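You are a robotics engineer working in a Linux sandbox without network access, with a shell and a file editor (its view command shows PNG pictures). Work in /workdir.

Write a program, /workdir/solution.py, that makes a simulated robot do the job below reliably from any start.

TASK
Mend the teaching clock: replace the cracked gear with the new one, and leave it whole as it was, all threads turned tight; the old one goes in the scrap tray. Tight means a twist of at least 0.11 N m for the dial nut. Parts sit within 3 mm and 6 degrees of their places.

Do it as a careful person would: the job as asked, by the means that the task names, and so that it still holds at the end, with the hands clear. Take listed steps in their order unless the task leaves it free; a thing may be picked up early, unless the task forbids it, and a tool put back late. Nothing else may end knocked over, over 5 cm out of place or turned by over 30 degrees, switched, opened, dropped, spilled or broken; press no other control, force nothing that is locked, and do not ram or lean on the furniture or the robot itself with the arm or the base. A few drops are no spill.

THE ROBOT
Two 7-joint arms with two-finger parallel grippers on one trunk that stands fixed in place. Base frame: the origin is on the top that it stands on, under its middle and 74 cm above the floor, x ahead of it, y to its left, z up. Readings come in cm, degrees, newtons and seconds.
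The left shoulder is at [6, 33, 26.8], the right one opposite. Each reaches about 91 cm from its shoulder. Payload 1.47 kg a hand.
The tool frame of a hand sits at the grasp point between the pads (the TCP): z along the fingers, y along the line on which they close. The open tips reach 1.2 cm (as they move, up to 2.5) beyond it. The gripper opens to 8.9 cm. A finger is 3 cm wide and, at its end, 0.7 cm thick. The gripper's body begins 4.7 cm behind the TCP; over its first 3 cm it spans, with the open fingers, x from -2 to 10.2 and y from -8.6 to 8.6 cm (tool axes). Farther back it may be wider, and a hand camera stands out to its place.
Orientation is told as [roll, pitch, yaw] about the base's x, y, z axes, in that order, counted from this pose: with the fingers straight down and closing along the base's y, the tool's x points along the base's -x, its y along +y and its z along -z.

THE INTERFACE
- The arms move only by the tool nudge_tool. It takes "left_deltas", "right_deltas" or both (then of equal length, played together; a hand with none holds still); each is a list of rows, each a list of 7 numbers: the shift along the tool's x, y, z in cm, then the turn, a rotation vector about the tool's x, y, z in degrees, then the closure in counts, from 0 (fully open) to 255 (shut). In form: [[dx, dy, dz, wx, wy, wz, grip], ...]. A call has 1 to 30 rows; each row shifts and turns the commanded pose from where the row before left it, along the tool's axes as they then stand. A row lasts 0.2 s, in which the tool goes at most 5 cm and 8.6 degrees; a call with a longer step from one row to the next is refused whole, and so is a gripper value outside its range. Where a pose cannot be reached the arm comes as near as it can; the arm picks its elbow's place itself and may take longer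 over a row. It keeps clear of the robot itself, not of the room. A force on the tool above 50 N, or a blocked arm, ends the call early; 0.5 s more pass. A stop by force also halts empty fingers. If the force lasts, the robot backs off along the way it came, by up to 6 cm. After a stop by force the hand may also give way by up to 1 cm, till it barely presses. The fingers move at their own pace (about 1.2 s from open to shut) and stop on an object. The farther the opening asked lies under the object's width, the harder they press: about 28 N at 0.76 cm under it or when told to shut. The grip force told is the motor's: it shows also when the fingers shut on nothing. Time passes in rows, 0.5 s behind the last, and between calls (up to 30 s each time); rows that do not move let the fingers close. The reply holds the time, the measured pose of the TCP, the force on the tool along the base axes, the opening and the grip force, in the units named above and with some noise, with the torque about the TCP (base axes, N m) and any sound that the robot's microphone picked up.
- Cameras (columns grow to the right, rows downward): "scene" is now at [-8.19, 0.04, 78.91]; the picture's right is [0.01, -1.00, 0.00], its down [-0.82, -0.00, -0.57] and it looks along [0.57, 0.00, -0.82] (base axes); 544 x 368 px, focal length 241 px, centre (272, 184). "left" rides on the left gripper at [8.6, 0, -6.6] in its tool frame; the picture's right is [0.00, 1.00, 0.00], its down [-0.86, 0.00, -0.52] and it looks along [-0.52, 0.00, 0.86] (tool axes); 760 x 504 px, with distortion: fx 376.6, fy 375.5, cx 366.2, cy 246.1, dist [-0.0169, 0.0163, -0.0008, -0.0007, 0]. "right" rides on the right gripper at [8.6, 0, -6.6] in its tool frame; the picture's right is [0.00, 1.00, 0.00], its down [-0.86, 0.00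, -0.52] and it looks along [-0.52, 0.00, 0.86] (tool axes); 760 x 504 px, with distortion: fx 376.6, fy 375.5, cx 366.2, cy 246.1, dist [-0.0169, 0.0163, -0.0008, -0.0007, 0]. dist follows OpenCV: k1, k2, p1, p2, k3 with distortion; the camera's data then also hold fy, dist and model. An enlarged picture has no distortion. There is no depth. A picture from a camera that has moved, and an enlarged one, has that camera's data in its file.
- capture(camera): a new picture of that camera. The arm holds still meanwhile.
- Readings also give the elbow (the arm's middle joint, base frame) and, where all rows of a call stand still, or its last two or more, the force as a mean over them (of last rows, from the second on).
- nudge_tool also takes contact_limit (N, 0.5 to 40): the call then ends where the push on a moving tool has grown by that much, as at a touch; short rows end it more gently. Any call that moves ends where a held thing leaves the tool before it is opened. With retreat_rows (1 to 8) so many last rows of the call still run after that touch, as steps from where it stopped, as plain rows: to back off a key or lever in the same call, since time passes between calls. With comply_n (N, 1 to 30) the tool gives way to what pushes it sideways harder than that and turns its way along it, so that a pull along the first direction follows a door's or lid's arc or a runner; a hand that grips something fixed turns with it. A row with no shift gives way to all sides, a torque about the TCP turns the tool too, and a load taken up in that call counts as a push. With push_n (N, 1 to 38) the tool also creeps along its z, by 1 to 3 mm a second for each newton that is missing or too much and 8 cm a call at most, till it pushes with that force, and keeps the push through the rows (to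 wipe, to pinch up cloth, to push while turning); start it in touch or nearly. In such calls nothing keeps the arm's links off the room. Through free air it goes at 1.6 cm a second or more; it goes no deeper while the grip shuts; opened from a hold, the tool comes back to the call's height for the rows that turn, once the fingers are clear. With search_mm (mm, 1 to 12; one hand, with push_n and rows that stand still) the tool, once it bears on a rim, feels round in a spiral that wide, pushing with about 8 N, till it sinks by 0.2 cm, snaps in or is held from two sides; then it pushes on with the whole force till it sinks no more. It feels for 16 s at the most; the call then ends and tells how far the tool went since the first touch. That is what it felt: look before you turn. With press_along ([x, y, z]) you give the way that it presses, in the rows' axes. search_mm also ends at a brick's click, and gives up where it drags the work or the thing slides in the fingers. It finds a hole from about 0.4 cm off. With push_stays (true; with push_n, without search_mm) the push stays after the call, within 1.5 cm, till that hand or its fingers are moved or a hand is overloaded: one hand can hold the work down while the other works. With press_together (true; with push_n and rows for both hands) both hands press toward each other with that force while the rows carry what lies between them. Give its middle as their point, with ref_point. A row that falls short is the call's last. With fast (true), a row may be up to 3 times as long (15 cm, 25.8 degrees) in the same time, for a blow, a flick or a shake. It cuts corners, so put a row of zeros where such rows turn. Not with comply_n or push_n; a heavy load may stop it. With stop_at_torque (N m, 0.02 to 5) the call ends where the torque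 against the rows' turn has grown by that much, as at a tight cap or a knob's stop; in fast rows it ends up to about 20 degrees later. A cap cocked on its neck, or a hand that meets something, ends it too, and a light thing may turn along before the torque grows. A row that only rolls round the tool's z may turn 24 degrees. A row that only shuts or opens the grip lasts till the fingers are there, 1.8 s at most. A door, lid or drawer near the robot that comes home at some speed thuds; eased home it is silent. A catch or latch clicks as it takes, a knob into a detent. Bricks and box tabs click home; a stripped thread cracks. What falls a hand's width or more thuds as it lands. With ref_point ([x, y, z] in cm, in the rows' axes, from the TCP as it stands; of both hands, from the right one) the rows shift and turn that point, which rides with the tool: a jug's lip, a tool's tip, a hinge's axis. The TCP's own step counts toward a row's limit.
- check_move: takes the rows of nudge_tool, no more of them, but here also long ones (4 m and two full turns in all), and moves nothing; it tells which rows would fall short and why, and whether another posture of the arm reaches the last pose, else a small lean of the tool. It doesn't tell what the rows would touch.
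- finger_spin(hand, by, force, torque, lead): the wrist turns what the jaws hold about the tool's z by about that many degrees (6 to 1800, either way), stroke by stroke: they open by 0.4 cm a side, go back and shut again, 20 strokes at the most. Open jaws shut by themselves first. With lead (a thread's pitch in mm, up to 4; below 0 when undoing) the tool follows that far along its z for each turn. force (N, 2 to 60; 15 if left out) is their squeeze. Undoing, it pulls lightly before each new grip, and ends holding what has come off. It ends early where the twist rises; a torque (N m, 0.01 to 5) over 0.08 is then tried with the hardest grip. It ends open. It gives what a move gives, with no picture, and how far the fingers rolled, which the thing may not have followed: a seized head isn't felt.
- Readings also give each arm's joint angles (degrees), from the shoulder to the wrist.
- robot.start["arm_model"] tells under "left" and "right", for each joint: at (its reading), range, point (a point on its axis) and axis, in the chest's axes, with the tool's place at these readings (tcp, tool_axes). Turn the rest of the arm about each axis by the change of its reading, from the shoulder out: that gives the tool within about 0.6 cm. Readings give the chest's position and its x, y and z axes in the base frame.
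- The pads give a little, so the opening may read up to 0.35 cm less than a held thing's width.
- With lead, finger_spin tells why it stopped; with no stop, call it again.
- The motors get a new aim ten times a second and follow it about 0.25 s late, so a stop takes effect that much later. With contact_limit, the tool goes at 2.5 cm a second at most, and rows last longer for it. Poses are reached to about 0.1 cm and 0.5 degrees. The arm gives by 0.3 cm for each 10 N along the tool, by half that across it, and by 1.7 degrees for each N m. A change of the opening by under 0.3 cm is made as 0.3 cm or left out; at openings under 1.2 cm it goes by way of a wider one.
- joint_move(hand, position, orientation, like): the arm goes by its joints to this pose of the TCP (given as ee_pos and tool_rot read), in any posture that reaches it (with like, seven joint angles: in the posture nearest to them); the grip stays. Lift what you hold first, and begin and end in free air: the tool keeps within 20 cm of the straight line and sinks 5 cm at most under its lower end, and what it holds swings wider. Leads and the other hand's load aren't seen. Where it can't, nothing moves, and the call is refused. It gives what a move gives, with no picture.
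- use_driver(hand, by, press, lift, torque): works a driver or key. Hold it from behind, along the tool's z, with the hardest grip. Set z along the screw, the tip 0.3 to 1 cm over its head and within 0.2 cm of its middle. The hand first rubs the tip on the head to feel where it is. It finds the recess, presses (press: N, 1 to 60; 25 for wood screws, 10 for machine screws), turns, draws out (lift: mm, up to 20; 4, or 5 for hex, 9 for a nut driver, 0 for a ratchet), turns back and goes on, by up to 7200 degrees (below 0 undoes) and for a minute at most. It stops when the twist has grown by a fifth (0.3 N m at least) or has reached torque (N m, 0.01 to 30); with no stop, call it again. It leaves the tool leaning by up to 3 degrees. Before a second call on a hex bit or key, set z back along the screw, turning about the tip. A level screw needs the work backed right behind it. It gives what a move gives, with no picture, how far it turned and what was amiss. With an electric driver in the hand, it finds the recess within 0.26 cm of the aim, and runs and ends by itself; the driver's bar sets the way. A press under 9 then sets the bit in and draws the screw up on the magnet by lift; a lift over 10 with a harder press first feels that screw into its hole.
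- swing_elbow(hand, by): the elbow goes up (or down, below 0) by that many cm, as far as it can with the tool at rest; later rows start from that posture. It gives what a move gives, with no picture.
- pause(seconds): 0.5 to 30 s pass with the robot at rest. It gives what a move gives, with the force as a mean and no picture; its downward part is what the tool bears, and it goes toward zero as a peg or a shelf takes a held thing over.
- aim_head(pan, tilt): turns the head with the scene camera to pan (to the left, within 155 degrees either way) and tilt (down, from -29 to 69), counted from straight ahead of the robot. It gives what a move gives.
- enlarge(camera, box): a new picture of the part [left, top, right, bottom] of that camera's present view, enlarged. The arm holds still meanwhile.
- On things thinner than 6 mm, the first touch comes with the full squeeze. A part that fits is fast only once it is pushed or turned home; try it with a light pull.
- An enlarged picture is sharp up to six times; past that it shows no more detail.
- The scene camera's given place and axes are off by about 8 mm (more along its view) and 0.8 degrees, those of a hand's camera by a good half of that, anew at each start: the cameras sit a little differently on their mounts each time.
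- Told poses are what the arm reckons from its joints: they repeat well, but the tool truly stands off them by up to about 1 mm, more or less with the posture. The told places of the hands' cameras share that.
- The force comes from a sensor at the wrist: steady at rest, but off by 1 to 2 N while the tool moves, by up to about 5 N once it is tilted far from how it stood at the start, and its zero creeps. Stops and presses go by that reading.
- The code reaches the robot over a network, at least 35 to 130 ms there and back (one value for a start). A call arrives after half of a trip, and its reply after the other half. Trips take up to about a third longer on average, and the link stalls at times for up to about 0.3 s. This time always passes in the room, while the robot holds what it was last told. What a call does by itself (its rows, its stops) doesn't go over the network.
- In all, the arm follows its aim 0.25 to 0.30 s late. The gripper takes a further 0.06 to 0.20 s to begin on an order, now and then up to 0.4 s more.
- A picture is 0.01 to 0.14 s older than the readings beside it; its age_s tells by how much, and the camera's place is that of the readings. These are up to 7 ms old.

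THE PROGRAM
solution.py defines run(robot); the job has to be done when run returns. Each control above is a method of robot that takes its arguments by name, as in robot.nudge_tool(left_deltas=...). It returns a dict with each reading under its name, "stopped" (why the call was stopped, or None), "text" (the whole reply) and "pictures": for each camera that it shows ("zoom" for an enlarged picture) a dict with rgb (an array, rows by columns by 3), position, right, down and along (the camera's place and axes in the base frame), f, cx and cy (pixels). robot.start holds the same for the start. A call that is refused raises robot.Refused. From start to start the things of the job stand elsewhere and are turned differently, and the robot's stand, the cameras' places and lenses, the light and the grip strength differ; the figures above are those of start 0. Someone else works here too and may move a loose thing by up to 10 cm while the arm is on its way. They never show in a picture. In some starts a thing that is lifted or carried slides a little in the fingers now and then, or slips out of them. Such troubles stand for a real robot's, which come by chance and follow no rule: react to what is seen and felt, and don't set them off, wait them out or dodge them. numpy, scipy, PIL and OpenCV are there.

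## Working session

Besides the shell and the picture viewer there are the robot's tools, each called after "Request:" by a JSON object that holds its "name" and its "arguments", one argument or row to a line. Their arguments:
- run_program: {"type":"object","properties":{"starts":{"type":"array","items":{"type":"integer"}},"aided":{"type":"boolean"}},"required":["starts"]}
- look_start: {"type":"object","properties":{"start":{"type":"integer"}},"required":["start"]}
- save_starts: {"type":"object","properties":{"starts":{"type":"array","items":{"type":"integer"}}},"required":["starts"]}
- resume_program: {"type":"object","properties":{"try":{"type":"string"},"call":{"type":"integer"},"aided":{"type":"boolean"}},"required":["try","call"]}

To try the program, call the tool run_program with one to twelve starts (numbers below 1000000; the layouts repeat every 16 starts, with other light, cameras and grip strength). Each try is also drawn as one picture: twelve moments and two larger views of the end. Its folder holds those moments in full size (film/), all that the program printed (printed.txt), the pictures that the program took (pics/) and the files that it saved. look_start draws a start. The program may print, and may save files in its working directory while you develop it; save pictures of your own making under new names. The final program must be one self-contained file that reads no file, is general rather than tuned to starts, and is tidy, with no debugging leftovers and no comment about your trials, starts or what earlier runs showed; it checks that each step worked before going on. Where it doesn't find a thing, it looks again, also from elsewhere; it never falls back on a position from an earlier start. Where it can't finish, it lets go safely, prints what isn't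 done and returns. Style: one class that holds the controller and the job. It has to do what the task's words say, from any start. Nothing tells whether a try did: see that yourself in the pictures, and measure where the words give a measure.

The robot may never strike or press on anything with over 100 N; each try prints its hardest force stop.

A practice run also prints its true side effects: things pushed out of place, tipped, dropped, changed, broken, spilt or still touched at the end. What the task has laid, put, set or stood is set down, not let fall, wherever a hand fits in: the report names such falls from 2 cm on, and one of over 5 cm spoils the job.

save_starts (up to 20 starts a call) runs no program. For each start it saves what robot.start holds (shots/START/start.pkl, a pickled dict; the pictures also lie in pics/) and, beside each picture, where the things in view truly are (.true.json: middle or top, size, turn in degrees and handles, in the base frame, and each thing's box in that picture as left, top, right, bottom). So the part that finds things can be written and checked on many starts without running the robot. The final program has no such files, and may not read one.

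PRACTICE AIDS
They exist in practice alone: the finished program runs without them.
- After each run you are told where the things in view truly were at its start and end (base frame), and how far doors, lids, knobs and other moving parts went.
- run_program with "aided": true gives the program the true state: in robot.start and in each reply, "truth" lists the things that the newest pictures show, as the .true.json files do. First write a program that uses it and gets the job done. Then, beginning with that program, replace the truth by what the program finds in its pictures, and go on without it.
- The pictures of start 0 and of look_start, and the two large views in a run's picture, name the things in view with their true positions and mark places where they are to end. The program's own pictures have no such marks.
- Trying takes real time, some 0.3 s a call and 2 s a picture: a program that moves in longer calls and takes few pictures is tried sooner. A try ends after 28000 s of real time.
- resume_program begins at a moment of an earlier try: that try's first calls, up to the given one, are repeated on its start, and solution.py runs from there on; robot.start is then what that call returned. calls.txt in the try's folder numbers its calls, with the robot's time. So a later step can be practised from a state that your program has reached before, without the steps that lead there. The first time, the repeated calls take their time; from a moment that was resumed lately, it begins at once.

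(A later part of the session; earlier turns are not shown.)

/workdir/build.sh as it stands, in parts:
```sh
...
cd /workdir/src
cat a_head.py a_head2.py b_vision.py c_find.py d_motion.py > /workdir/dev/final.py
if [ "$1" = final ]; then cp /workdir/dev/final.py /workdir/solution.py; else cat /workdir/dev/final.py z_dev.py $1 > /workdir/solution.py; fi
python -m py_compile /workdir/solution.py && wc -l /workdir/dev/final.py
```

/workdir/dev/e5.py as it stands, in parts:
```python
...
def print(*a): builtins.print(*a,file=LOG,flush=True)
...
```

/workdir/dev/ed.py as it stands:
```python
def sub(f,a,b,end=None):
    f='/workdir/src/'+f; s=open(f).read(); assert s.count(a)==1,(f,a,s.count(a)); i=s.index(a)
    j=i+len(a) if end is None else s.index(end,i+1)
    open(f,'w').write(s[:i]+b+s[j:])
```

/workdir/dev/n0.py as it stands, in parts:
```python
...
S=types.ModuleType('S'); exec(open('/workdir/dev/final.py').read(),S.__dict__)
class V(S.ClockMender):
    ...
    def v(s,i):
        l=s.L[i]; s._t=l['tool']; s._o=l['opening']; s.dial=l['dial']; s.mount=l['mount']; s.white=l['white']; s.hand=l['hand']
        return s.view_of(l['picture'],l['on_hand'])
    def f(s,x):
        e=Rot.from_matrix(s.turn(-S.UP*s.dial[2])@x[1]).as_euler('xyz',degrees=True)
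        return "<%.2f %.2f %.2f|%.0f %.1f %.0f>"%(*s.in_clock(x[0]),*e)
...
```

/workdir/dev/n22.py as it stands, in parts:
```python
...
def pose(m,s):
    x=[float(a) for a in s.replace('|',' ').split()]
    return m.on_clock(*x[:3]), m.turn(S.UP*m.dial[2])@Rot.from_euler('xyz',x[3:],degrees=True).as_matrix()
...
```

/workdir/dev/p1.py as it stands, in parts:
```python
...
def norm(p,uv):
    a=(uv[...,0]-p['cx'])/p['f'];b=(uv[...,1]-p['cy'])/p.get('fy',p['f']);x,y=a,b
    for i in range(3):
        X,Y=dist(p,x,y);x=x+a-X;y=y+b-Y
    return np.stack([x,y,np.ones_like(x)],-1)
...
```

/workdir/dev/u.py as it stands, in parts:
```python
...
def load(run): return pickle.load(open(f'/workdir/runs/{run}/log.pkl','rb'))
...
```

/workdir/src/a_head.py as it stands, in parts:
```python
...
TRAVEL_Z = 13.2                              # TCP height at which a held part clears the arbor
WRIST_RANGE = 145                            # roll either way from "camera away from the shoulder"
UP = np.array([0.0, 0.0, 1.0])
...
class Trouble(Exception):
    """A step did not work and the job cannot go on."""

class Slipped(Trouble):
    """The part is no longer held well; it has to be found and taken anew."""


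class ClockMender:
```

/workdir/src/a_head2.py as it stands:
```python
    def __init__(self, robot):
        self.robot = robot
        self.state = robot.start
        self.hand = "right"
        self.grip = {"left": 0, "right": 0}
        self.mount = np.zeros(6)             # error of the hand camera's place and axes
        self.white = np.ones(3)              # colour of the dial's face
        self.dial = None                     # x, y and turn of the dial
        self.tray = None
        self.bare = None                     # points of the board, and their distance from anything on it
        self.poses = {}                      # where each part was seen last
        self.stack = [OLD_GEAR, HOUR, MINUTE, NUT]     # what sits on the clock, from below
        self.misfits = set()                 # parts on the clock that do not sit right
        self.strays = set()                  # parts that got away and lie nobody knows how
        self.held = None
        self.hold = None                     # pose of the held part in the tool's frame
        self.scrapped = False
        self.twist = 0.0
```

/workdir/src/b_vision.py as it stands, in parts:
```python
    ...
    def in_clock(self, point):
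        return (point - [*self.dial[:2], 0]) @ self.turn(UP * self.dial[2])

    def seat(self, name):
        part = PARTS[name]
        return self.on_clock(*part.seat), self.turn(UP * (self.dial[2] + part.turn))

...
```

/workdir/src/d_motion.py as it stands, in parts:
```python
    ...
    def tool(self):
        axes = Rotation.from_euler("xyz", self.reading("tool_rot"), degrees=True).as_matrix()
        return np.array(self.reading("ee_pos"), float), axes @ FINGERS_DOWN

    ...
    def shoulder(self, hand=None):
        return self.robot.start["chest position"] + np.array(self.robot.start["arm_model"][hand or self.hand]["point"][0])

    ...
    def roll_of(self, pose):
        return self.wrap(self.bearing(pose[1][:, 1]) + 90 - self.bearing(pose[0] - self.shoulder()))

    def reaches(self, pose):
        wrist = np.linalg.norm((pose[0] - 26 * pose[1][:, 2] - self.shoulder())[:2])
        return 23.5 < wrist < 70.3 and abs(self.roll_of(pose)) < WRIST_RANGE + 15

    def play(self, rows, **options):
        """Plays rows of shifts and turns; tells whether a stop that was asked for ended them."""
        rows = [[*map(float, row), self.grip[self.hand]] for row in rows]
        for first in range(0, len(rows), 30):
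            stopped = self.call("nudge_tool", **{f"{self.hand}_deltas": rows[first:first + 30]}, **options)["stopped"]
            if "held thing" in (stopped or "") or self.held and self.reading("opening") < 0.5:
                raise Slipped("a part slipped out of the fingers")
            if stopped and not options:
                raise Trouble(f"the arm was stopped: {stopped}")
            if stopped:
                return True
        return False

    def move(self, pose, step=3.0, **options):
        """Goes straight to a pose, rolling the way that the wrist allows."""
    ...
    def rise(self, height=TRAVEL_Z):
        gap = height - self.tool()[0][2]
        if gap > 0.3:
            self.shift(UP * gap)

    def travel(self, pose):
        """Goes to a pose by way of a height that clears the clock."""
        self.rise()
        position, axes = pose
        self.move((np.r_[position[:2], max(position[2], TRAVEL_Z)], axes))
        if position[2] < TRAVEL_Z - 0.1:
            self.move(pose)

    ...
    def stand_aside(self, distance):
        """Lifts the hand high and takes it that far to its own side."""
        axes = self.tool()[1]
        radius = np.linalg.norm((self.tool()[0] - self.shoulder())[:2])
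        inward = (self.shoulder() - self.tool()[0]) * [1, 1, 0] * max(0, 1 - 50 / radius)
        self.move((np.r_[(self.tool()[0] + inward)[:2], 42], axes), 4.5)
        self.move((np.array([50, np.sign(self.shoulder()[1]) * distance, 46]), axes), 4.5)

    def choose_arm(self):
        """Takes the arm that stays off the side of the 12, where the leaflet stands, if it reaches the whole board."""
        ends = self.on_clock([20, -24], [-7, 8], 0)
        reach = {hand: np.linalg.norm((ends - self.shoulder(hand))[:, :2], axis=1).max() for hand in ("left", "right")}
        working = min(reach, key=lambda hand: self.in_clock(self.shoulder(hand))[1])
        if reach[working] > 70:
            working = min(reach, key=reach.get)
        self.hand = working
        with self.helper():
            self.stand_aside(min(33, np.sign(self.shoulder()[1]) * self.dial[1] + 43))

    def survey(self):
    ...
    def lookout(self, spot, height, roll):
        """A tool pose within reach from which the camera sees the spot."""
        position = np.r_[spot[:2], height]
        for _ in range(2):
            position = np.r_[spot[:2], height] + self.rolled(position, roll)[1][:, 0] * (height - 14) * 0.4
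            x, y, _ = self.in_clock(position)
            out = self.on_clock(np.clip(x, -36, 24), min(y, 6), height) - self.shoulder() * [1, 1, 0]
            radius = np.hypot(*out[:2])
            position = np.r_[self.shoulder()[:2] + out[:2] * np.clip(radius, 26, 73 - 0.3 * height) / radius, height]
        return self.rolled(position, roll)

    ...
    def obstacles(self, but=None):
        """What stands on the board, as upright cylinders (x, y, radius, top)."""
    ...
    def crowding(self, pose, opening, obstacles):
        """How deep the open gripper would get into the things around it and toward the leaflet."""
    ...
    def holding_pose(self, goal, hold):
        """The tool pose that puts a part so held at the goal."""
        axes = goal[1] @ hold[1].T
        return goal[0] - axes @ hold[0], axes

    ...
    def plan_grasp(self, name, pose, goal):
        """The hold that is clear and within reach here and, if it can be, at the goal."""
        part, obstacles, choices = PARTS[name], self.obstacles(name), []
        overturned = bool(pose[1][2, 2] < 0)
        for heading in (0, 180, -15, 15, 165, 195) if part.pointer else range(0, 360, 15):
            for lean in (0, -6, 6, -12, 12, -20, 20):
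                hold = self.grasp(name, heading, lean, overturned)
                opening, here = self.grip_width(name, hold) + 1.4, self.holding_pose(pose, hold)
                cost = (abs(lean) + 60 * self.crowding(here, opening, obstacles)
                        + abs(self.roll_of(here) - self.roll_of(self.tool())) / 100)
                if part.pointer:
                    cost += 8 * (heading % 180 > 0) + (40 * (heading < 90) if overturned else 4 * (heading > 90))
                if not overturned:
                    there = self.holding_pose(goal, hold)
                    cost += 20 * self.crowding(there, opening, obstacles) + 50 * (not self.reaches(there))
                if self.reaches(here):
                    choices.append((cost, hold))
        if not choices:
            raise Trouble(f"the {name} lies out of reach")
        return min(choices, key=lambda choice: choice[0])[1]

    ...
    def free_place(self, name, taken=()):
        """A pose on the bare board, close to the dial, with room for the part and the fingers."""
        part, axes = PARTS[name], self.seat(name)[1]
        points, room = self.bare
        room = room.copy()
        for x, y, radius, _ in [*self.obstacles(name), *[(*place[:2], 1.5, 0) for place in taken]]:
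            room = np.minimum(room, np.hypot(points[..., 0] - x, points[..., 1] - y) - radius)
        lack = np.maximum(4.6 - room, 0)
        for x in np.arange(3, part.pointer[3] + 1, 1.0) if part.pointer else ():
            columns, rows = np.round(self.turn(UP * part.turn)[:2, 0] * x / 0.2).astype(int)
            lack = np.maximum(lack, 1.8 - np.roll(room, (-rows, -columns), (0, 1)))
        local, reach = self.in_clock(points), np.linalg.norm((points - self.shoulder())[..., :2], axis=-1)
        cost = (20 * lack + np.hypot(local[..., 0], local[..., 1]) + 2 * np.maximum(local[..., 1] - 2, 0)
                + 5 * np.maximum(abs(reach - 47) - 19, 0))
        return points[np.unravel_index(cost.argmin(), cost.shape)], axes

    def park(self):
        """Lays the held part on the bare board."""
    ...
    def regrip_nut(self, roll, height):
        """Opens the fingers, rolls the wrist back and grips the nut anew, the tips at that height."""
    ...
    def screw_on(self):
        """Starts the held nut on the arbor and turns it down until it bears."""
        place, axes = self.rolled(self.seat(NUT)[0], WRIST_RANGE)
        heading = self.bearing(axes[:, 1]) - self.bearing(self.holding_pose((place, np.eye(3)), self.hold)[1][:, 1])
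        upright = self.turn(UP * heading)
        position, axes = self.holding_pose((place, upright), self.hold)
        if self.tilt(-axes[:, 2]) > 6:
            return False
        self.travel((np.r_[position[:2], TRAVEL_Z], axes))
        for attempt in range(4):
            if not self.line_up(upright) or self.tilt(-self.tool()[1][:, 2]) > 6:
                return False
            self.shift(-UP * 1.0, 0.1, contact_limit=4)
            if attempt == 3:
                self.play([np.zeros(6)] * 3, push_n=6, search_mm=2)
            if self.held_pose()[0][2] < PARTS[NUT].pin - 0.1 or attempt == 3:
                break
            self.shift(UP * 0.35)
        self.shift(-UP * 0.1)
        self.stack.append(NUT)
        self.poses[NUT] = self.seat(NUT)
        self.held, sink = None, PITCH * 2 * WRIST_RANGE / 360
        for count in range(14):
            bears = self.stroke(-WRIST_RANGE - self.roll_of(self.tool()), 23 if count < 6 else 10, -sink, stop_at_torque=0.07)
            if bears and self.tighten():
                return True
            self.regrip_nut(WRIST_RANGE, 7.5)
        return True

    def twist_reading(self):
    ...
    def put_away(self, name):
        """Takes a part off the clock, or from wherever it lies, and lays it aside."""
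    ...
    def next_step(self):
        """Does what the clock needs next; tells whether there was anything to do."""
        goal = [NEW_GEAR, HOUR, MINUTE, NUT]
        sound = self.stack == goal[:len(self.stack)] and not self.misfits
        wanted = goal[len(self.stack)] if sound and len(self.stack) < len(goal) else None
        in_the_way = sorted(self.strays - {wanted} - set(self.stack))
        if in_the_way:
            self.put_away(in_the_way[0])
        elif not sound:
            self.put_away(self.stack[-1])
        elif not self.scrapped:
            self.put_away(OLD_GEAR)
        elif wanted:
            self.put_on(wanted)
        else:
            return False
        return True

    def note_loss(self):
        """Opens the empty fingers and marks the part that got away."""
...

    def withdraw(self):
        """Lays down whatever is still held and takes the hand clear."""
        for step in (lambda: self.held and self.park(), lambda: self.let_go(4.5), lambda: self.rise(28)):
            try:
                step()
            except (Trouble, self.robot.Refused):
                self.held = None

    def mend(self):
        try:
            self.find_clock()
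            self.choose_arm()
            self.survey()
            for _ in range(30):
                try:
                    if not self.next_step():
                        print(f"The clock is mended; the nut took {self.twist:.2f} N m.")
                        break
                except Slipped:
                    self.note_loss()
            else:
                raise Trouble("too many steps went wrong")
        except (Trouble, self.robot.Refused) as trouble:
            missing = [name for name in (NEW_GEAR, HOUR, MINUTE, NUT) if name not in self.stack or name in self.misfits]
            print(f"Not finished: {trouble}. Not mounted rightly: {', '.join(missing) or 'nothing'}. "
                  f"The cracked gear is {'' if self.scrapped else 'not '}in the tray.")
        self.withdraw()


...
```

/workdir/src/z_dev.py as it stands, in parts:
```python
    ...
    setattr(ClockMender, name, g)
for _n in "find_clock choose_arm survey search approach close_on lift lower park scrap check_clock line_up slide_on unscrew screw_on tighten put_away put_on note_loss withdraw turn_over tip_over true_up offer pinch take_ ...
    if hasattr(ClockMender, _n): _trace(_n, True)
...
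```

```bash
cd /workdir/dev; python - <<'E'
import cv2,numpy as np
ims=[cv2.imread(f'/workdir/runs/{r}/pics/000_{c}.png') for r in ('015_start25','016_start27') for c in ('scene','left','right')]
ims=[cv2.resize(i,(660,440)) for i in ims]
cv2.imwrite('/workdir/pics/a.png',np.vstack([np.hstack(ims[:3]),np.hstack(ims[3:])]))
E
awk '/#158 /,/#171 /' ../runs/014_start23/log.txt | cut -c1-170; ls /workdir/runs/002_start9 /workdir/runs/003_start11 /workdir/runs/015_start25/pics
```

```text
  . #158 t=220.4 n2  <0.01 -4.00 13.20|179.6 -1.1 -77.1> roll -82 F[0.1, 0.2, -0.1] Mz 0.00 op 3.59 qr-36,5,48,130,-6,47,87  
  . #159 t=223.1 n10  <-16.70 -10.73 13.17|-179.5 -1.0 0.1> roll 6 F[0.3, 0.1, 0.2] Mz 0.01 op 3.59 qr-20,-34,22,163,17,50,-20  
  . #160 t=224.3 n3  <-16.68 -10.73 6.90|-179.8 -1.1 0.7> roll 7 F[0.3, 0.2, 0.0] Mz 0.01 op 3.59 qr-21,-22,25,167,17,33,-19  
  = look_for(hour hand,v28,<-16.55 -10.67 0.82|0.3 -1.1 0.3>,(0.60,0.60,0.04,2)) (<-16.93 -10.50 0.85|-0.2 -1.3 0.3>,0.99)
 = approach hold[0.  0.  3.3][180.   0.   0.]
 > t=224 #161 close_on(hour hand,hold[0.  0.  3.3][180.   0.   0.])
  . #162 t=225.3 n1  <-17.10 -10.53 6.55|179.4 -1.3 0.2> roll 6 F[0.1, 0.1, 0.1] Mz 0.01 op 3.59 qr-20,-22,26,168,17,32,-18  
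  . #163 t=227.3 n7 cont=5 <-16.98 -10.44 4.21|179.9 -1.5 0.2> roll 6 F[0.2, -0.1, 0.2] Mz 0.02 op 3.59 qr-21,-16,27,169,17,24,-17  
  . #164 t=228.7 n1  <-16.97 -10.44 4.21|179.9 -1.5 0.2> roll 6 F[0.2, 0.0, 0.3] Mz 0.02 op 0.00 qr-21,-16,27,169,17,24,-17  
  . #165 t=230.1 n1  <-16.97 -10.44 4.20|179.9 -1.5 0.2> roll 6 F[0.1, -0.3, 0.1] Mz 0.02 op 3.59 qr-21,-16,27,169,17,24,-17  
  . #166 t=231.1 n2  <-17.01 -10.44 7.00|179.9 -1.5 0.3> roll 6 F[0.2, 0.1, 0.3] Mz 0.01 op 3.59 qr-20,-23,25,168,18,33,-18  
 = close_on False
 > t=231 #166 approach(hour hand,<0.00 0.00 3.82|0.0 0.0 0.0>)
  . #167 t=232.3 n3  <-17.02 -10.45 13.23|179.9 -1.6 0.2> roll 6 F[0.1, 0.2, 0.2] Mz 0.00 op 3.59 qr-20,-36,23,164,17,50,-19  
  . #168 t=233.1 n1  <-17.00 -10.46 13.21|179.8 -0.8 0.2> roll 6 F[0.3, 0.2, 0.5] Mz 0.00 op 3.59 qr-20,-35,23,163,17,50,-19  
  . #169 t=234.3 n3  <-17.10 -10.45 6.91|180.0 -1.2 0.7> roll 6 F[0.7, 0.0, 0.1] Mz 0.00 op 3.59 qr-20,-23,26,168,18,33,-19  
  = look_for(hour hand,v29,<-16.93 -10.50 0.85|-0.2 -1.3 0.3>,(0.60,0.60,0.04,2)) (<-17.43 -11.15 0.86|-1.7 -1.0 -6.6>,0.00)
  > t=234 #170 search(hour hand)
   . #171 t=236.1 n3  <-17.13 -10.44 13.18|179.7 -1.7 0.7> roll 6 F[0.2, -0.1, 0.5] Mz 0.00 op 8.79 qr-20,-36,23,164,18,50,-20  
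/workdir/runs/002_start9:
pics

/workdir/runs/003_start11:
pics

/workdir/runs/015_start25/pics:
000_left.json
000_left.png
000_right.json
000_right.png
000_scene.json
000_scene.png
```

View /workdir/pics/a.png

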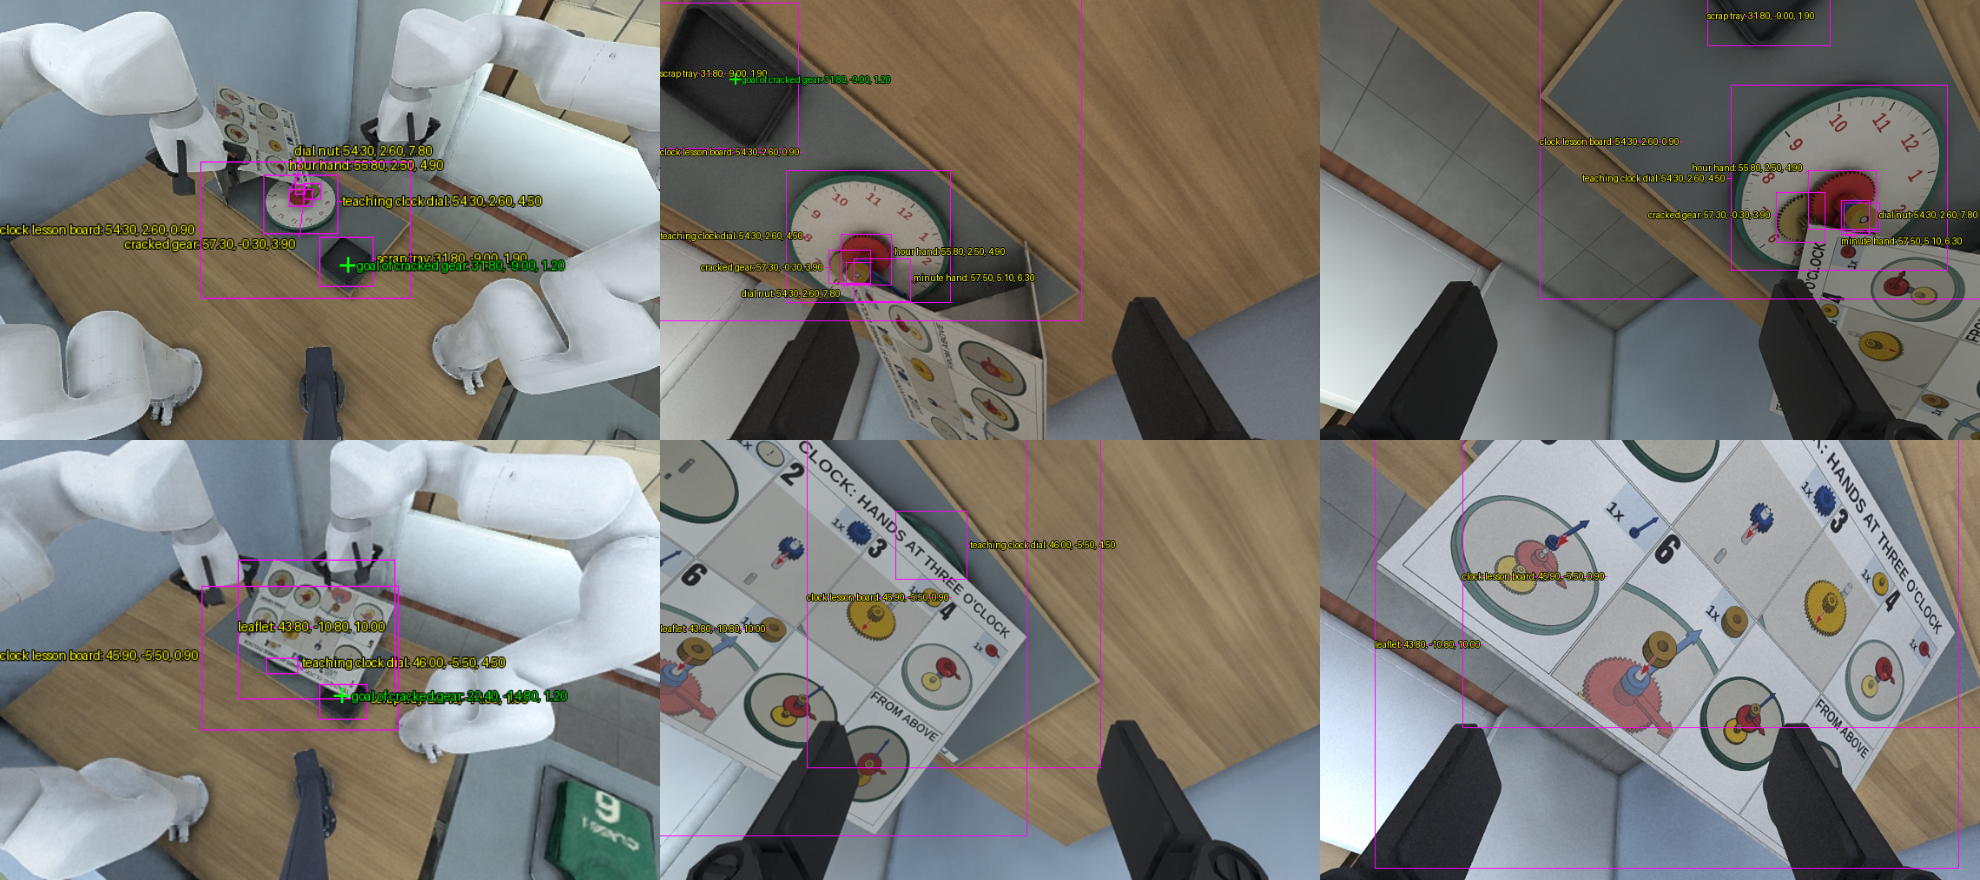

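```bash
cd /workdir/src; export OMP_NUM_THREADS=1; PYTHONPATH=../dev python - <<'E'
from ed import sub
sub('a_head.py','''class Slipped(Trouble):
    """The part is no longer held well; it has to be found and taken anew."""
''','''class Slipped(Trouble):
    """The part is no longer held well; it has to be found and taken anew."""


class Blocked(Trouble):
    """The arm met something where it expected free air."""
''')
sub('a_head2.py','''        self.mount = ''','''        self.span = 69.0                     # how far from the shoulder the wrist may go without need
        self.mount = ''')
sub('d_motion.py','''    def reaches(self, pose):
        wrist = np.linalg.norm((pose[0] - 26 * pose[1][:, 2] - self.shoulder())[:2])
        return 23.5 < wrist < 70.3 and abs(self.roll_of(pose)) < WRIST_RANGE + 15
''','''    def stretch(self, pose):
        """How far out from the shoulder the wrist is at a tool pose."""
        return np.linalg.norm((pose[0] - 26 * pose[1][:, 2] - self.shoulder())[:2])

    def reaches(self, pose):
        return 23.5 < self.stretch(pose) < 70.3 and abs(self.roll_of(pose)) < WRIST_RANGE + 15
''')
sub('d_motion.py','''raise Trouble(f"the arm was stopped: {stopped}")''','''raise Blocked(f"the arm was stopped: {stopped}")''')
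sub('d_motion.py','''    def travel(self, pose):''','''    def retreat(self, height):
        """Takes the hand up to a height, and in from a far reach."""
        self.rise()
        position, axes = self.tool()
        out = (position - self.shoulder()) * [1, 1, 0]
        inward = out * min(0, 50 / np.linalg.norm(out) - 1)
        self.move((position + inward + UP * max(height - position[2], 0), axes), 4.5)

    def travel(self, pose):''')
sub('d_motion.py','''        axes = self.tool()[1]
        radius = np.linalg.norm((self.tool()[0] - self.shoulder())[:2])
        inward = (self.shoulder() - self.tool()[0]) * [1, 1, 0] * max(0, 1 - 50 / radius)
        self.move((np.r_[(self.tool()[0] + inward)[:2], 42], axes), 4.5)
        self.move((np.array([50, np.sign(self.shoulder()[1]) * distance, 46]), axes), 4.5)
''','''        self.retreat(42)
        self.move((np.array([50, np.sign(self.shoulder()[1]) * distance, 46]), self.tool()[1]), 4.5)
''')
sub('d_motion.py','''        self.hand = working
''','''        self.hand = working
        if self.in_clock(self.shoulder())[1] > 25:      # a stretched upper arm would sink onto the leaflet
            self.span = 62.0
''')
sub('d_motion.py','''np.clip(radius, 26, 73 - 0.3 * height) / radius, height]''','''np.clip(radius, 26, self.span + 2 - 0.2 * height) / radius, height]''')
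sub('d_motion.py','''                cost = (abs(lean) + 60 * self.crowding(here, opening, obstacles)
''','''                cost = (abs(lean) + 60 * self.crowding(here, opening, obstacles) + 6 * max(self.stretch(here) - self.span, 0)
''')
sub('d_motion.py','''                + 5 * np.maximum(abs(reach - 47) - 19, 0))''','''                + 5 * abs(reach - np.clip(reach, 30, self.span - 2)))''')
sub('d_motion.py','''        if in_the_way:
            self.put_away(in_the_way[0])''','''        if self.held:
            self.park()
        elif in_the_way:
            self.put_away(in_the_way[0])''')
sub('d_motion.py','''    def withdraw(self):''','''    def note_block(self):
        """Backs out, and keeps the wrist closer to the shoulder from now on."""
        self.span = max(min(self.span, self.stretch(self.tool())) - 4, 54)
        self.retreat(TRAVEL_Z)

    def withdraw(self):''')
sub('d_motion.py','''lambda: self.rise(28))''','''lambda: self.retreat(28))''')
sub('d_motion.py','''                    self.note_loss()
''','''                    self.note_loss()
                except Blocked:
                    self.note_block()
''')
sub('d_motion.py','''            self.regrip_nut(WRIST_RANGE, 7.5)
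        return True
''','''            self.regrip_nut(WRIST_RANGE, 7.5)
        return True
''')
sub('z_dev.py','note_loss withdraw','note_loss note_block withdraw')
E
cd ..; ./build.sh; cd dev; cat > n25.py <<'E'
from n0 import *
for run,hand in (('014_start31','left'),('014_start30','left'),('014_start17','right'),('014_start24','left')):
    m=V(run); sts=pickle.load(open(f'/workdir/runs/{run}/states.pkl','rb'))
    k=sorted(sts)[4]; m.v(20); m.__dict__.update(pickle.loads(sts[k])); m.span=62
    h=m.plan_grasp(S.NEW_GEAR,m.poses[S.NEW_GEAR],m.seat(S.NEW_GEAR))
    for p in (m.poses[S.NEW_GEAR],m.seat(S.NEW_GEAR)):
        t=m.holding_pose(p,h); print(run,m.f(t),'stretch %.1f roll %.0f crowd %.2f'%(m.stretch(t),m.roll_of(t),m.crowding(t,3,m.obstacles(S.NEW_GEAR))))
    m.__dict__.update(pickle.loads(sts[sorted(sts)[0]]))
    for n in (S.NUT,S.MINUTE,S.HOUR):
        p=m.free_place(n); m.poses[n]=p; print('  ',n,m.f(p),'%.0f'%np.hypot(*(p[0]-m.shoulder())[:2]))
E
python n25.py; cat sm.sh
```

```text
1402 /workdir/dev/final.py
014_start31 <17.98 -6.06 4.51|180 -20.0 -45> stretch 60.0 roll 18 crowd 0.00
014_start31 <-0.62 -3.58 6.51|180 -20.0 -45> stretch 52.7 roll 33 crowd 0.00
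   dial nut <-15.70 -4.00 0.80|0 0.0 0> 59
   minute hand <16.30 1.60 0.80|0 0.0 90> 61
   hour hand <-25.70 -2.80 0.80|0 0.0 0> 59
014_start30 <17.54 -5.69 4.41|-180 -12.0 -60> stretch 61.8 roll 5 crowd 0.00
014_start30 <-0.27 -3.74 6.41|180 -12.0 -60> stretch 54.8 roll 20 crowd 0.00
   dial nut <-15.70 -4.00 0.80|0 0.0 0> 59
   minute hand <16.30 1.60 0.80|0 0.0 90> 60
   hour hand <-25.70 -2.80 0.80|0 0.0 0> 60
014_start17 <18.14 -6.22 4.41|180 -12.0 -45> stretch 61.6 roll 3 crowd 0.00
014_start17 <-0.37 -3.83 6.41|180 -12.0 -45> stretch 49.1 roll 16 crowd 0.00
   dial nut <-16.10 -1.80 0.80|0 0.0 0> 47
   minute hand <16.30 1.60 0.80|0 0.0 90> 60
   hour hand <-15.50 -10.40 0.80|0 0.0 0> 55
014_start24 <17.87 -7.50 4.15|180 0.0 45> stretch 60.3 roll 116 crowd 0.00
014_start24 <-0.00 -4.20 6.15|180 0.0 45> stretch 53.8 roll 133 crowd 0.00
   dial nut <-15.70 -4.00 0.80|0 0.0 0> 55
   minute hand <16.30 0.60 0.80|0 0.0 90> 52
   hour hand <21.70 2.20 0.80|0 0.0 0> 53
#!/bin/bash
# summary of a run's logs
for d in /workdir/runs/$1_start*; do f=$d/log.txt
echo "$(basename $d): $(grep -c '> .*search(' $f) search, $(grep -c '> .*turn_over' $f) flip, $(grep -c '> .*tip_over' $f) tip, $(grep -c 'sear=' $f) spiral, $(grep '^> ' $f | sed 's/.*#[0-9]* //; s/put_away/-/; s/put_on/+/; s/ hand//; s/dial //; s/ gear//; s/[()]//g' | tail -n +4 | tr '\n' ' ') $(grep -o 'twist .*' $f | tr '\n' ' ') $(grep wall $f)"
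grep '^! \|Traceback' $f | cut -c1-150; done
```

Request:
{"name": "run_program", "arguments": {
  "starts": [47,46,42,33,32,34,35,36,37,40,44,45],
  "aided": true
}}

```text
start 47: the program ran to its end; ended at 466 s after 325 calls; force stops 0; side effects: none; picture: runs/017_start47/film.png
truly, at the start (base frame, cm): teaching clock dial middle [55.6, 6.0, 4.5], turned 48.0 degrees; new gear middle [73.1, 15.2, 1.9], turned 48.0 degrees; hour hand middle [56.5, 7.1, 4.9], turned 48.0 degrees; minute hand middle [52.5, 8.7, 6.3], turned 138.0 degrees; dial nut middle [55.6, 6.0, 7.8], turned 48.0 degrees; cracked gear middle [58.7, 3.3, 3.9], turned 48.0 degrees; scrap tray top [33.6, -6.6, 1.2], turned 48.0 degrees; leaflet middle [20.6, 24.7, 13.3], turned 46.0 degrees; clock lesson board middle [55.6, 6.0, 0.9], turned 48.0 degrees; scrap tray middle [33.6, -6.6, 1.9], turned 48.0 degrees
truly, at the end (base frame, cm): teaching clock dial middle [55.5, 6.1, 4.5], turned 48.0 degrees; new gear middle [58.7, 3.3, 3.9], turned 42.0 degrees; hour hand middle [56.5, 7.2, 4.9], turned 48.0 degrees; minute hand middle [52.4, 8.7, 6.3], turned 140.0 degrees; dial nut middle [55.5, 6.1, 7.8], turned 9.0 degrees; cracked gear middle [33.7, -6.5, 2.3], turned 48.0 degrees; scrap tray top [33.6, -6.5, 1.2], turned 48.0 degrees; clock lesson board middle [55.6, 6.1, 0.9], turned 48.0 degrees; scrap tray middle [33.6, -6.5, 1.9], turned 48.0 degrees; leaflet middle [20.6, 24.7, 13.3], turned 46.0 degrees
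The clock is mended; the nut took 0.24 N m.

start 46: the program ran to its end; ended at 509 s after 353 calls; force stops 0; side effects: none; picture: runs/017_start46/film.png
truly, at the start (base frame, cm): teaching clock dial middle [55.1, 5.6, 4.5], turned 50.0 degrees; new gear middle [72.5, 15.2, 1.9], turned 50.0 degrees; hour hand middle [56.1, 6.7, 4.9], turned 50.0 degrees; minute hand middle [52.0, 8.2, 6.3], turned 140.0 degrees; dial nut middle [55.1, 5.6, 7.8], turned 50.0 degrees; cracked gear middle [58.3, 2.9, 3.9], turned 50.0 degrees; scrap tray top [33.5, -7.5, 1.2], turned 50.0 degrees; leaflet middle [21.6, 20.9, 13.3], turned 54.0 degrees; clock lesson board middle [55.1, 5.6, 0.9], turned 50.0 degrees; scrap tray middle [33.5, -7.5, 1.9], turned 50.0 degrees
truly, at the end (base frame, cm): teaching clock dial middle [55.2, 5.5, 4.5], turned 50.0 degrees; new gear middle [58.4, 2.8, 3.9], turned 47.0 degrees; hour hand middle [56.1, 6.6, 4.9], turned 49.0 degrees; minute hand middle [52.0, 8.1, 6.3], turned 140.0 degrees; dial nut middle [55.2, 5.5, 7.8], turned 3.0 degrees; cracked gear middle [33.4, -7.0, 2.3], turned 51.0 degrees; scrap tray top [33.5, -7.6, 1.2], turned 50.0 degrees; clock lesson board middle [55.2, 5.6, 0.9], turned 50.0 degrees; scrap tray middle [33.5, -7.6, 1.9], turned 50.0 degrees; leaflet middle [21.6, 20.9, 13.3], turned 54.0 degrees
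The clock is mended; the nut took 0.20 N m.

start 42: the program ran to its end; ended at 419 s after 286 calls; force stops 0; side effects: none; picture: runs/017_start42/film.png
truly, at the start (base frame, cm): teaching clock dial middle [50.2, -23.8, 4.5], turned -3.0 degrees; new gear middle [68.3, -31.9, 1.9], turned -3.0 degrees; hour hand middle [51.6, -23.9, 4.9], turned -3.0 degrees; minute hand middle [50.4, -19.8, 6.3], turned 87.0 degrees; dial nut middle [50.2, -23.8, 7.8], turned -3.0 degrees; cracked gear middle [50.0, -28.0, 3.9], turned -3.0 degrees; scrap tray top [26.7, -14.4, 1.2], turned -3.0 degrees; leaflet middle [26.5, 12.6, 13.3], turned 1.0 degrees; clock lesson board middle [50.2, -23.8, 0.9], turned -3.0 degrees; scrap tray middle [26.7, -14.4, 1.9], turned -3.0 degrees
truly, at the end (base frame, cm): teaching clock dial middle [50.2, -23.8, 4.5], turned -3.0 degrees; new gear middle [49.9, -28.0, 3.9], turned -4.0 degrees; hour hand middle [51.6, -23.9, 4.9], turned -3.0 degrees; minute hand middle [50.5, -19.8, 6.3], turned 84.0 degrees; dial nut middle [50.2, -23.8, 7.8], turned -133.0 degrees; cracked gear middle [26.8, -14.4, 2.3], turned -4.0 degrees; scrap tray top [26.7, -14.4, 1.2], turned -3.0 degrees; clock lesson board middle [50.2, -23.8, 0.9], turned -3.0 degrees; scrap tray middle [26.7, -14.4, 1.9], turned -3.0 degrees
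The clock is mended; the nut took 0.28 N m.

start 33: the program ran to its end; ended at 458 s after 322 calls; force stops 0; side effects: none; picture: runs/017_start33/film.png
truly, at the start (base frame, cm): teaching clock dial middle [49.4, -5.8, 4.5], turned 91.0 degrees; new gear middle [56.0, 12.8, 1.9], turned 91.0 degrees; hour hand middle [49.3, -4.3, 4.9], turned 91.0 degrees; minute hand middle [45.3, -5.9, 6.3], turned -179.0 degrees; dial nut middle [49.4, -5.8, 7.8], turned 91.0 degrees; cracked gear middle [53.6, -5.7, 3.9], turned 91.0 degrees; scrap tray top [41.8, -29.9, 1.2], turned 91.0 degrees; scrap tray middle [41.8, -29.9, 1.9], turned 91.0 degrees; clock lesson board middle [49.4, -5.8, 0.9], turned 91.0 degrees; leaflet middle [20.8, 0.8, 13.3], turned 91.0 degrees
truly, at the end (base frame, cm): teaching clock dial middle [49.3, -5.8, 4.5], turned 91.0 degrees; new gear middle [53.6, -5.7, 3.9], turned 90.0 degrees; hour hand middle [49.4, -4.3, 4.9], turned 91.0 degrees; minute hand middle [45.3, -5.7, 6.3], turned 179.0 degrees; dial nut middle [49.3, -5.8, 7.8], turned -97.0 degrees; cracked gear middle [42.2, -30.2, 2.3], turned 93.0 degrees; scrap tray top [41.8, -29.9, 1.2], turned 91.0 degrees; clock lesson board middle [49.4, -5.8, 0.9], turned 91.0 degrees; leaflet middle [20.8, 0.8, 13.3], turned 91.0 degrees; scrap tray middle [41.8, -29.9, 1.9], turned 91.0 degrees
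The clock is mended; the nut took 0.30 N m.

start 32: the program ran to its end; ended at 402 s after 277 calls; force stops 0; side effects: none; picture: runs/017_start32/film.png
truly, at the start (base frame, cm): teaching clock dial middle [46.6, -6.0, 4.5], turned 41.0 degrees; new gear middle [65.2, 0.8, 1.9], turned 41.0 degrees; hour hand middle [47.7, -5.1, 4.9], turned 41.0 degrees; minute hand middle [43.9, -2.9, 6.3], turned 131.0 degrees; dial nut middle [46.6, -6.0, 7.8], turned 41.0 degrees; cracked gear middle [49.3, -9.2, 3.9], turned 41.0 degrees; scrap tray top [23.2, -15.6, 1.2], turned 41.0 degrees; clock lesson board middle [46.6, -6.0, 0.9], turned 41.0 degrees; leaflet middle [21.7, 22.0, 13.3], turned 51.0 degrees; scrap tray middle [23.2, -15.6, 1.9], turned 41.0 degrees
truly, at the end (base frame, cm): teaching clock dial middle [46.6, -6.0, 4.5], turned 41.0 degrees; new gear middle [49.3, -9.2, 3.9], turned 45.0 degrees; hour hand middle [47.7, -5.1, 4.9], turned 41.0 degrees; minute hand middle [44.0, -2.9, 6.3], turned 129.0 degrees; dial nut middle [46.6, -6.0, 7.8], turned -76.0 degrees; cracked gear middle [23.3, -15.7, 2.3], turned 31.0 degrees; scrap tray top [23.2, -15.6, 1.2], turned 41.0 degrees; clock lesson board middle [46.6, -6.0, 0.9], turned 41.0 degrees; scrap tray middle [23.2, -15.6, 1.9], turned 41.0 degrees; leaflet middle [21.7, 22.0, 13.3], turned 51.0 degrees
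The clock is mended; the nut took 0.20 N m.

start 34: the program ran to its end; ended at 405 s after 286 calls; force stops 0; side effects: none; picture: runs/017_start34/film.png
truly, at the start (base frame, cm): teaching clock dial middle [51.1, -21.6, 4.5], turned -1.0 degrees; new gear middle [69.5, -28.9, 1.9], turned -1.0 degrees; hour hand middle [52.5, -21.7, 4.9], turned -1.0 degrees; minute hand middle [51.2, -17.6, 6.3], turned 89.0 degrees; dial nut middle [51.1, -21.6, 7.8], turned -1.0 degrees; cracked gear middle [51.0, -25.8, 3.9], turned -1.0 degrees; scrap tray top [27.2, -13.3, 1.2], turned -1.0 degrees; leaflet middle [34.2, 11.7, 13.3], turned -8.0 degrees; clock lesson board middle [51.1, -21.6, 0.9], turned -1.0 degrees; scrap tray middle [27.2, -13.3, 1.9], turned -1.0 degrees
truly, at the end (base frame, cm): teaching clock dial middle [51.0, -21.7, 4.5], turned -1.0 degrees; new gear middle [50.9, -25.9, 3.9], turned -4.0 degrees; hour hand middle [52.4, -21.6, 4.9], turned -1.0 degrees; minute hand middle [51.1, -17.6, 6.3], turned 88.0 degrees; dial nut middle [51.0, -21.7, 7.8], turned -137.0 degrees; cracked gear middle [27.2, -13.4, 2.3], turned 0.0 degrees; scrap tray top [27.2, -13.3, 1.2], turned -1.0 degrees; clock lesson board middle [51.1, -21.6, 0.9], turned -1.0 degrees; scrap tray middle [27.2, -13.3, 1.9], turned -1.0 degrees; leaflet middle [34.2, 11.7, 13.3], turned -8.0 degrees
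The clock is mended; the nut took 0.35 N m.

start 35: the program ran to its end; ended at 408 s after 278 calls; force stops 0; side effects: none; picture: runs/017_start35/film.png
truly, at the start (base frame, cm): teaching clock dial middle [40.2, 2.2, 4.5], turned 137.0 degrees; new gear middle [31.4, 20.0, 1.9], turned 137.0 degrees; hour hand middle [39.1, 3.2, 4.9], turned 137.0 degrees; minute hand middle [37.4, -0.7, 6.3], turned -133.0 degrees; dial nut middle [40.2, 2.2, 7.8], turned 137.0 degrees; cracked gear middle [43.1, 5.3, 3.9], turned 137.0 degrees; scrap tray top [52.3, -20.0, 1.2], turned 137.0 degrees; clock lesson board middle [40.2, 2.2, 0.9], turned 137.0 degrees; scrap tray middle [52.3, -20.0, 1.9], turned 137.0 degrees
truly, at the end (base frame, cm): teaching clock dial middle [40.1, 2.2, 4.5], turned 137.0 degrees; new gear middle [43.0, 5.3, 3.9], turned 135.0 degrees; hour hand middle [39.1, 3.1, 4.9], turned 137.0 degrees; minute hand middle [37.5, -0.8, 6.3], turned -132.0 degrees; dial nut middle [40.1, 2.2, 7.8], turned 178.0 degrees; cracked gear middle [51.8, -20.1, 2.3], turned 137.0 degrees; scrap tray top [52.3, -20.0, 1.2], turned 137.0 degrees; clock lesson board middle [40.2, 2.2, 0.9], turned 137.0 degrees; scrap tray middle [52.3, -20.0, 1.9], turned 137.0 degrees
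The clock is mended; the nut took 0.20 N m.

start 36: the program ran to its end; ended at 396 s after 274 calls; force stops 0; side effects: none; picture: runs/017_start36/film.png
truly, at the start (base frame, cm): teaching clock dial middle [51.9, -20.4, 4.5], turned 4.0 degrees; new gear middle [70.8, -26.1, 1.9], turned 4.0 degrees; hour hand middle [53.3, -20.3, 4.9], turned 4.0 degrees; minute hand middle [51.6, -16.3, 6.3], turned 94.0 degrees; dial nut middle [51.9, -20.4, 7.8], turned 4.0 degrees; cracked gear middle [52.2, -24.6, 3.9], turned 4.0 degrees; scrap tray top [27.4, -14.0, 1.2], turned 4.0 degrees; leaflet middle [37.6, 9.7, 13.3], turned -3.0 degrees; clock lesson board middle [51.9, -20.4, 0.9], turned 4.0 degrees; scrap tray middle [27.4, -14.0, 1.9], turned 4.0 degrees
truly, at the end (base frame, cm): teaching clock dial middle [51.8, -20.4, 4.5], turned 4.0 degrees; new gear middle [52.1, -24.6, 3.9], turned 2.0 degrees; hour hand middle [53.2, -20.2, 4.9], turned 6.0 degrees; minute hand middle [51.5, -16.4, 6.3], turned 93.0 degrees; dial nut middle [51.8, -20.4, 7.8], turned -126.0 degrees; cracked gear middle [27.6, -14.2, 2.3], turned 4.0 degrees; scrap tray top [27.4, -14.0, 1.2], turned 4.0 degrees; clock lesson board middle [51.9, -20.4, 0.9], turned 4.0 degrees; scrap tray middle [27.4, -14.0, 1.9], turned 4.0 degrees; leaflet middle [37.6, 9.7, 13.3], turned -3.0 degrees
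The clock is mended; the nut took 0.20 N m.

start 37: the program ran to its end; ended at 435 s after 286 calls; force stops 0; side effects: none; picture: runs/017_start37/film.png
truly, at the start (base frame, cm): teaching clock dial middle [58.8, -21.3, 4.5], turned 6.0 degrees; new gear middle [78.0, -26.2, 1.9], turned 6.0 degrees; hour hand middle [60.3, -21.1, 4.9], turned 6.0 degrees; minute hand middle [58.4, -17.2, 6.3], turned 96.0 degrees; dial nut middle [58.8, -21.3, 7.8], turned 6.0 degrees; cracked gear middle [59.3, -25.4, 3.9], turned 6.0 degrees; scrap tray top [34.1, -16.0, 1.2], turned 6.0 degrees; leaflet middle [37.8, 13.2, 13.3], turned -11.0 degrees; scrap tray middle [34.1, -16.0, 1.9], turned 6.0 degrees; clock lesson board middle [58.8, -21.3, 0.9], turned 6.0 degrees
truly, at the end (base frame, cm): teaching clock dial middle [58.8, -21.2, 4.5], turned 6.0 degrees; new gear middle [59.3, -25.4, 3.9], turned 5.0 degrees; hour hand middle [60.3, -21.1, 4.9], turned 6.0 degrees; minute hand middle [58.5, -17.2, 6.3], turned 94.0 degrees; dial nut middle [58.8, -21.2, 7.8], turned -119.0 degrees; cracked gear middle [34.2, -16.2, 2.3], turned 6.0 degrees; scrap tray top [34.1, -16.0, 1.2], turned 6.0 degrees; clock lesson board middle [58.8, -21.2, 0.9], turned 6.0 degrees; scrap tray middle [34.1, -16.0, 1.9], turned 6.0 degrees; leaflet middle [37.8, 13.2, 13.3], turned -11.0 degrees
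The clock is mended; the nut took 0.20 N m.

start 40: the program ran to its end; ended at 452 s after 295 calls; force stops 1, the hardest at 50 N; side effects: none; picture: runs/017_start40/film.png
truly, at the start (base frame, cm): teaching clock dial middle [44.9, 2.2, 4.5], turned 49.0 degrees; new gear middle [62.2, 11.7, 1.9], turned 49.0 degrees; hour hand middle [45.8, 3.3, 4.9], turned 49.0 degrees; minute hand middle [41.8, 4.8, 6.3], turned 139.0 degrees; dial nut middle [44.9, 2.2, 7.8], turned 49.0 degrees; cracked gear middle [48.1, -0.6, 3.9], turned 49.0 degrees; scrap tray top [23.2, -10.9, 1.2], turned 49.0 degrees; leaflet middle [28.6, 30.5, 13.3], turned 46.0 degrees; clock lesson board middle [44.9, 2.2, 0.9], turned 49.0 degrees; scrap tray middle [23.2, -10.9, 1.9], turned 49.0 degrees
truly, at the end (base frame, cm): teaching clock dial middle [44.8, 2.1, 4.5], turned 49.0 degrees; new gear middle [48.0, -0.6, 3.9], turned 48.0 degrees; hour hand middle [45.7, 3.2, 4.9], turned 50.0 degrees; minute hand middle [41.7, 4.7, 6.3], turned 140.0 degrees; dial nut middle [44.8, 2.1, 7.8], turned 11.0 degrees; cracked gear middle [22.8, -10.9, 2.3], turned 50.0 degrees; scrap tray top [23.2, -10.9, 1.2], turned 49.0 degrees; clock lesson board middle [44.8, 2.1, 0.9], turned 49.0 degrees; scrap tray middle [23.2, -10.9, 1.9], turned 49.0 degrees; leaflet middle [28.6, 30.5, 13.3], turned 46.0 degrees
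The clock is mended; the nut took 0.28 N m.

start 44: the program ran to its end; ended at 484 s after 324 calls; force stops 0; side effects: none; picture: runs/017_start44/film.png
truly, at the start (base frame, cm): teaching clock dial middle [36.9, 2.8, 4.5], turned 135.0 degrees; new gear middle [28.9, 20.9, 1.9], turned 135.0 degrees; hour hand middle [35.9, 3.8, 4.9], turned 135.0 degrees; minute hand middle [34.0, -0.1, 6.3], turned -135.0 degrees; dial nut middle [36.9, 2.8, 7.8], turned 135.0 degrees; cracked gear middle [39.9, 5.8, 3.9], turned 135.0 degrees; scrap tray top [48.1, -19.9, 1.2], turned 135.0 degrees; scrap tray middle [48.1, -19.9, 1.9], turned 135.0 degrees; clock lesson board middle [36.9, 2.8, 0.9], turned 135.0 degrees; leaflet middle [21.6, -24.4, 13.3], turned 136.0 degrees
truly, at the end (base frame, cm): teaching clock dial middle [36.8, 2.9, 4.5], turned 135.0 degrees; new gear middle [39.8, 5.8, 3.9], turned 133.0 degrees; hour hand middle [35.8, 4.0, 4.9], turned 135.0 degrees; minute hand middle [33.8, 0.2, 6.3], turned -139.0 degrees; dial nut middle [36.8, 2.9, 7.8], turned 169.0 degrees; cracked gear middle [47.9, -19.9, 2.3], turned 135.0 degrees; scrap tray top [48.1, -19.8, 1.2], turned 135.0 degrees; clock lesson board middle [36.9, 2.9, 0.9], turned 135.0 degrees; leaflet middle [21.6, -24.4, 13.3], turned 136.0 degrees; scrap tray middle [48.1, -19.8, 1.9], turned 135.0 degrees
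The clock is mended; the nut took 0.30 N m.

start 45: the program ran to its end; ended at 455 s after 310 calls; force stops 1, the hardest at 50 N; side effects: none; picture: runs/017_start45/film.png
truly, at the start (base frame, cm): teaching clock dial middle [57.3, -20.7, 4.5], turned 8.0 degrees; new gear middle [76.6, -25.2, 1.9], turned 8.0 degrees; hour hand middle [58.8, -20.5, 4.9], turned 8.0 degrees; minute hand middle [56.8, -16.7, 6.3], turned 98.0 degrees; dial nut middle [57.3, -20.7, 7.8], turned 8.0 degrees; cracked gear middle [57.9, -24.9, 3.9], turned 8.0 degrees; scrap tray top [32.5, -15.9, 1.2], turned 8.0 degrees; clock lesson board middle [57.3, -20.7, 0.9], turned 8.0 degrees; leaflet middle [33.2, 14.6, 13.3], turned -14.0 degrees; scrap tray middle [32.5, -15.9, 1.9], turned 8.0 degrees
truly, at the end (base frame, cm): teaching clock dial middle [57.3, -20.8, 4.5], turned 8.0 degrees; new gear middle [57.9, -24.9, 3.9], turned 15.0 degrees; hour hand middle [58.8, -20.5, 4.9], turned 8.0 degrees; minute hand middle [56.8, -16.7, 6.3], turned 97.0 degrees; dial nut middle [57.3, -20.8, 7.8], turned -116.0 degrees; cracked gear middle [32.5, -15.9, 2.3], turned 9.0 degrees; scrap tray top [32.5, -15.9, 1.2], turned 8.0 degrees; clock lesson board middle [57.4, -20.7, 0.9], turned 8.0 degrees; scrap tray middle [32.5, -15.9, 1.9], turned 8.0 degrees; leaflet middle [33.2, 14.6, 13.3], turned -14.0 degrees
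The clock is mended; the nut took 0.20 N m.
```

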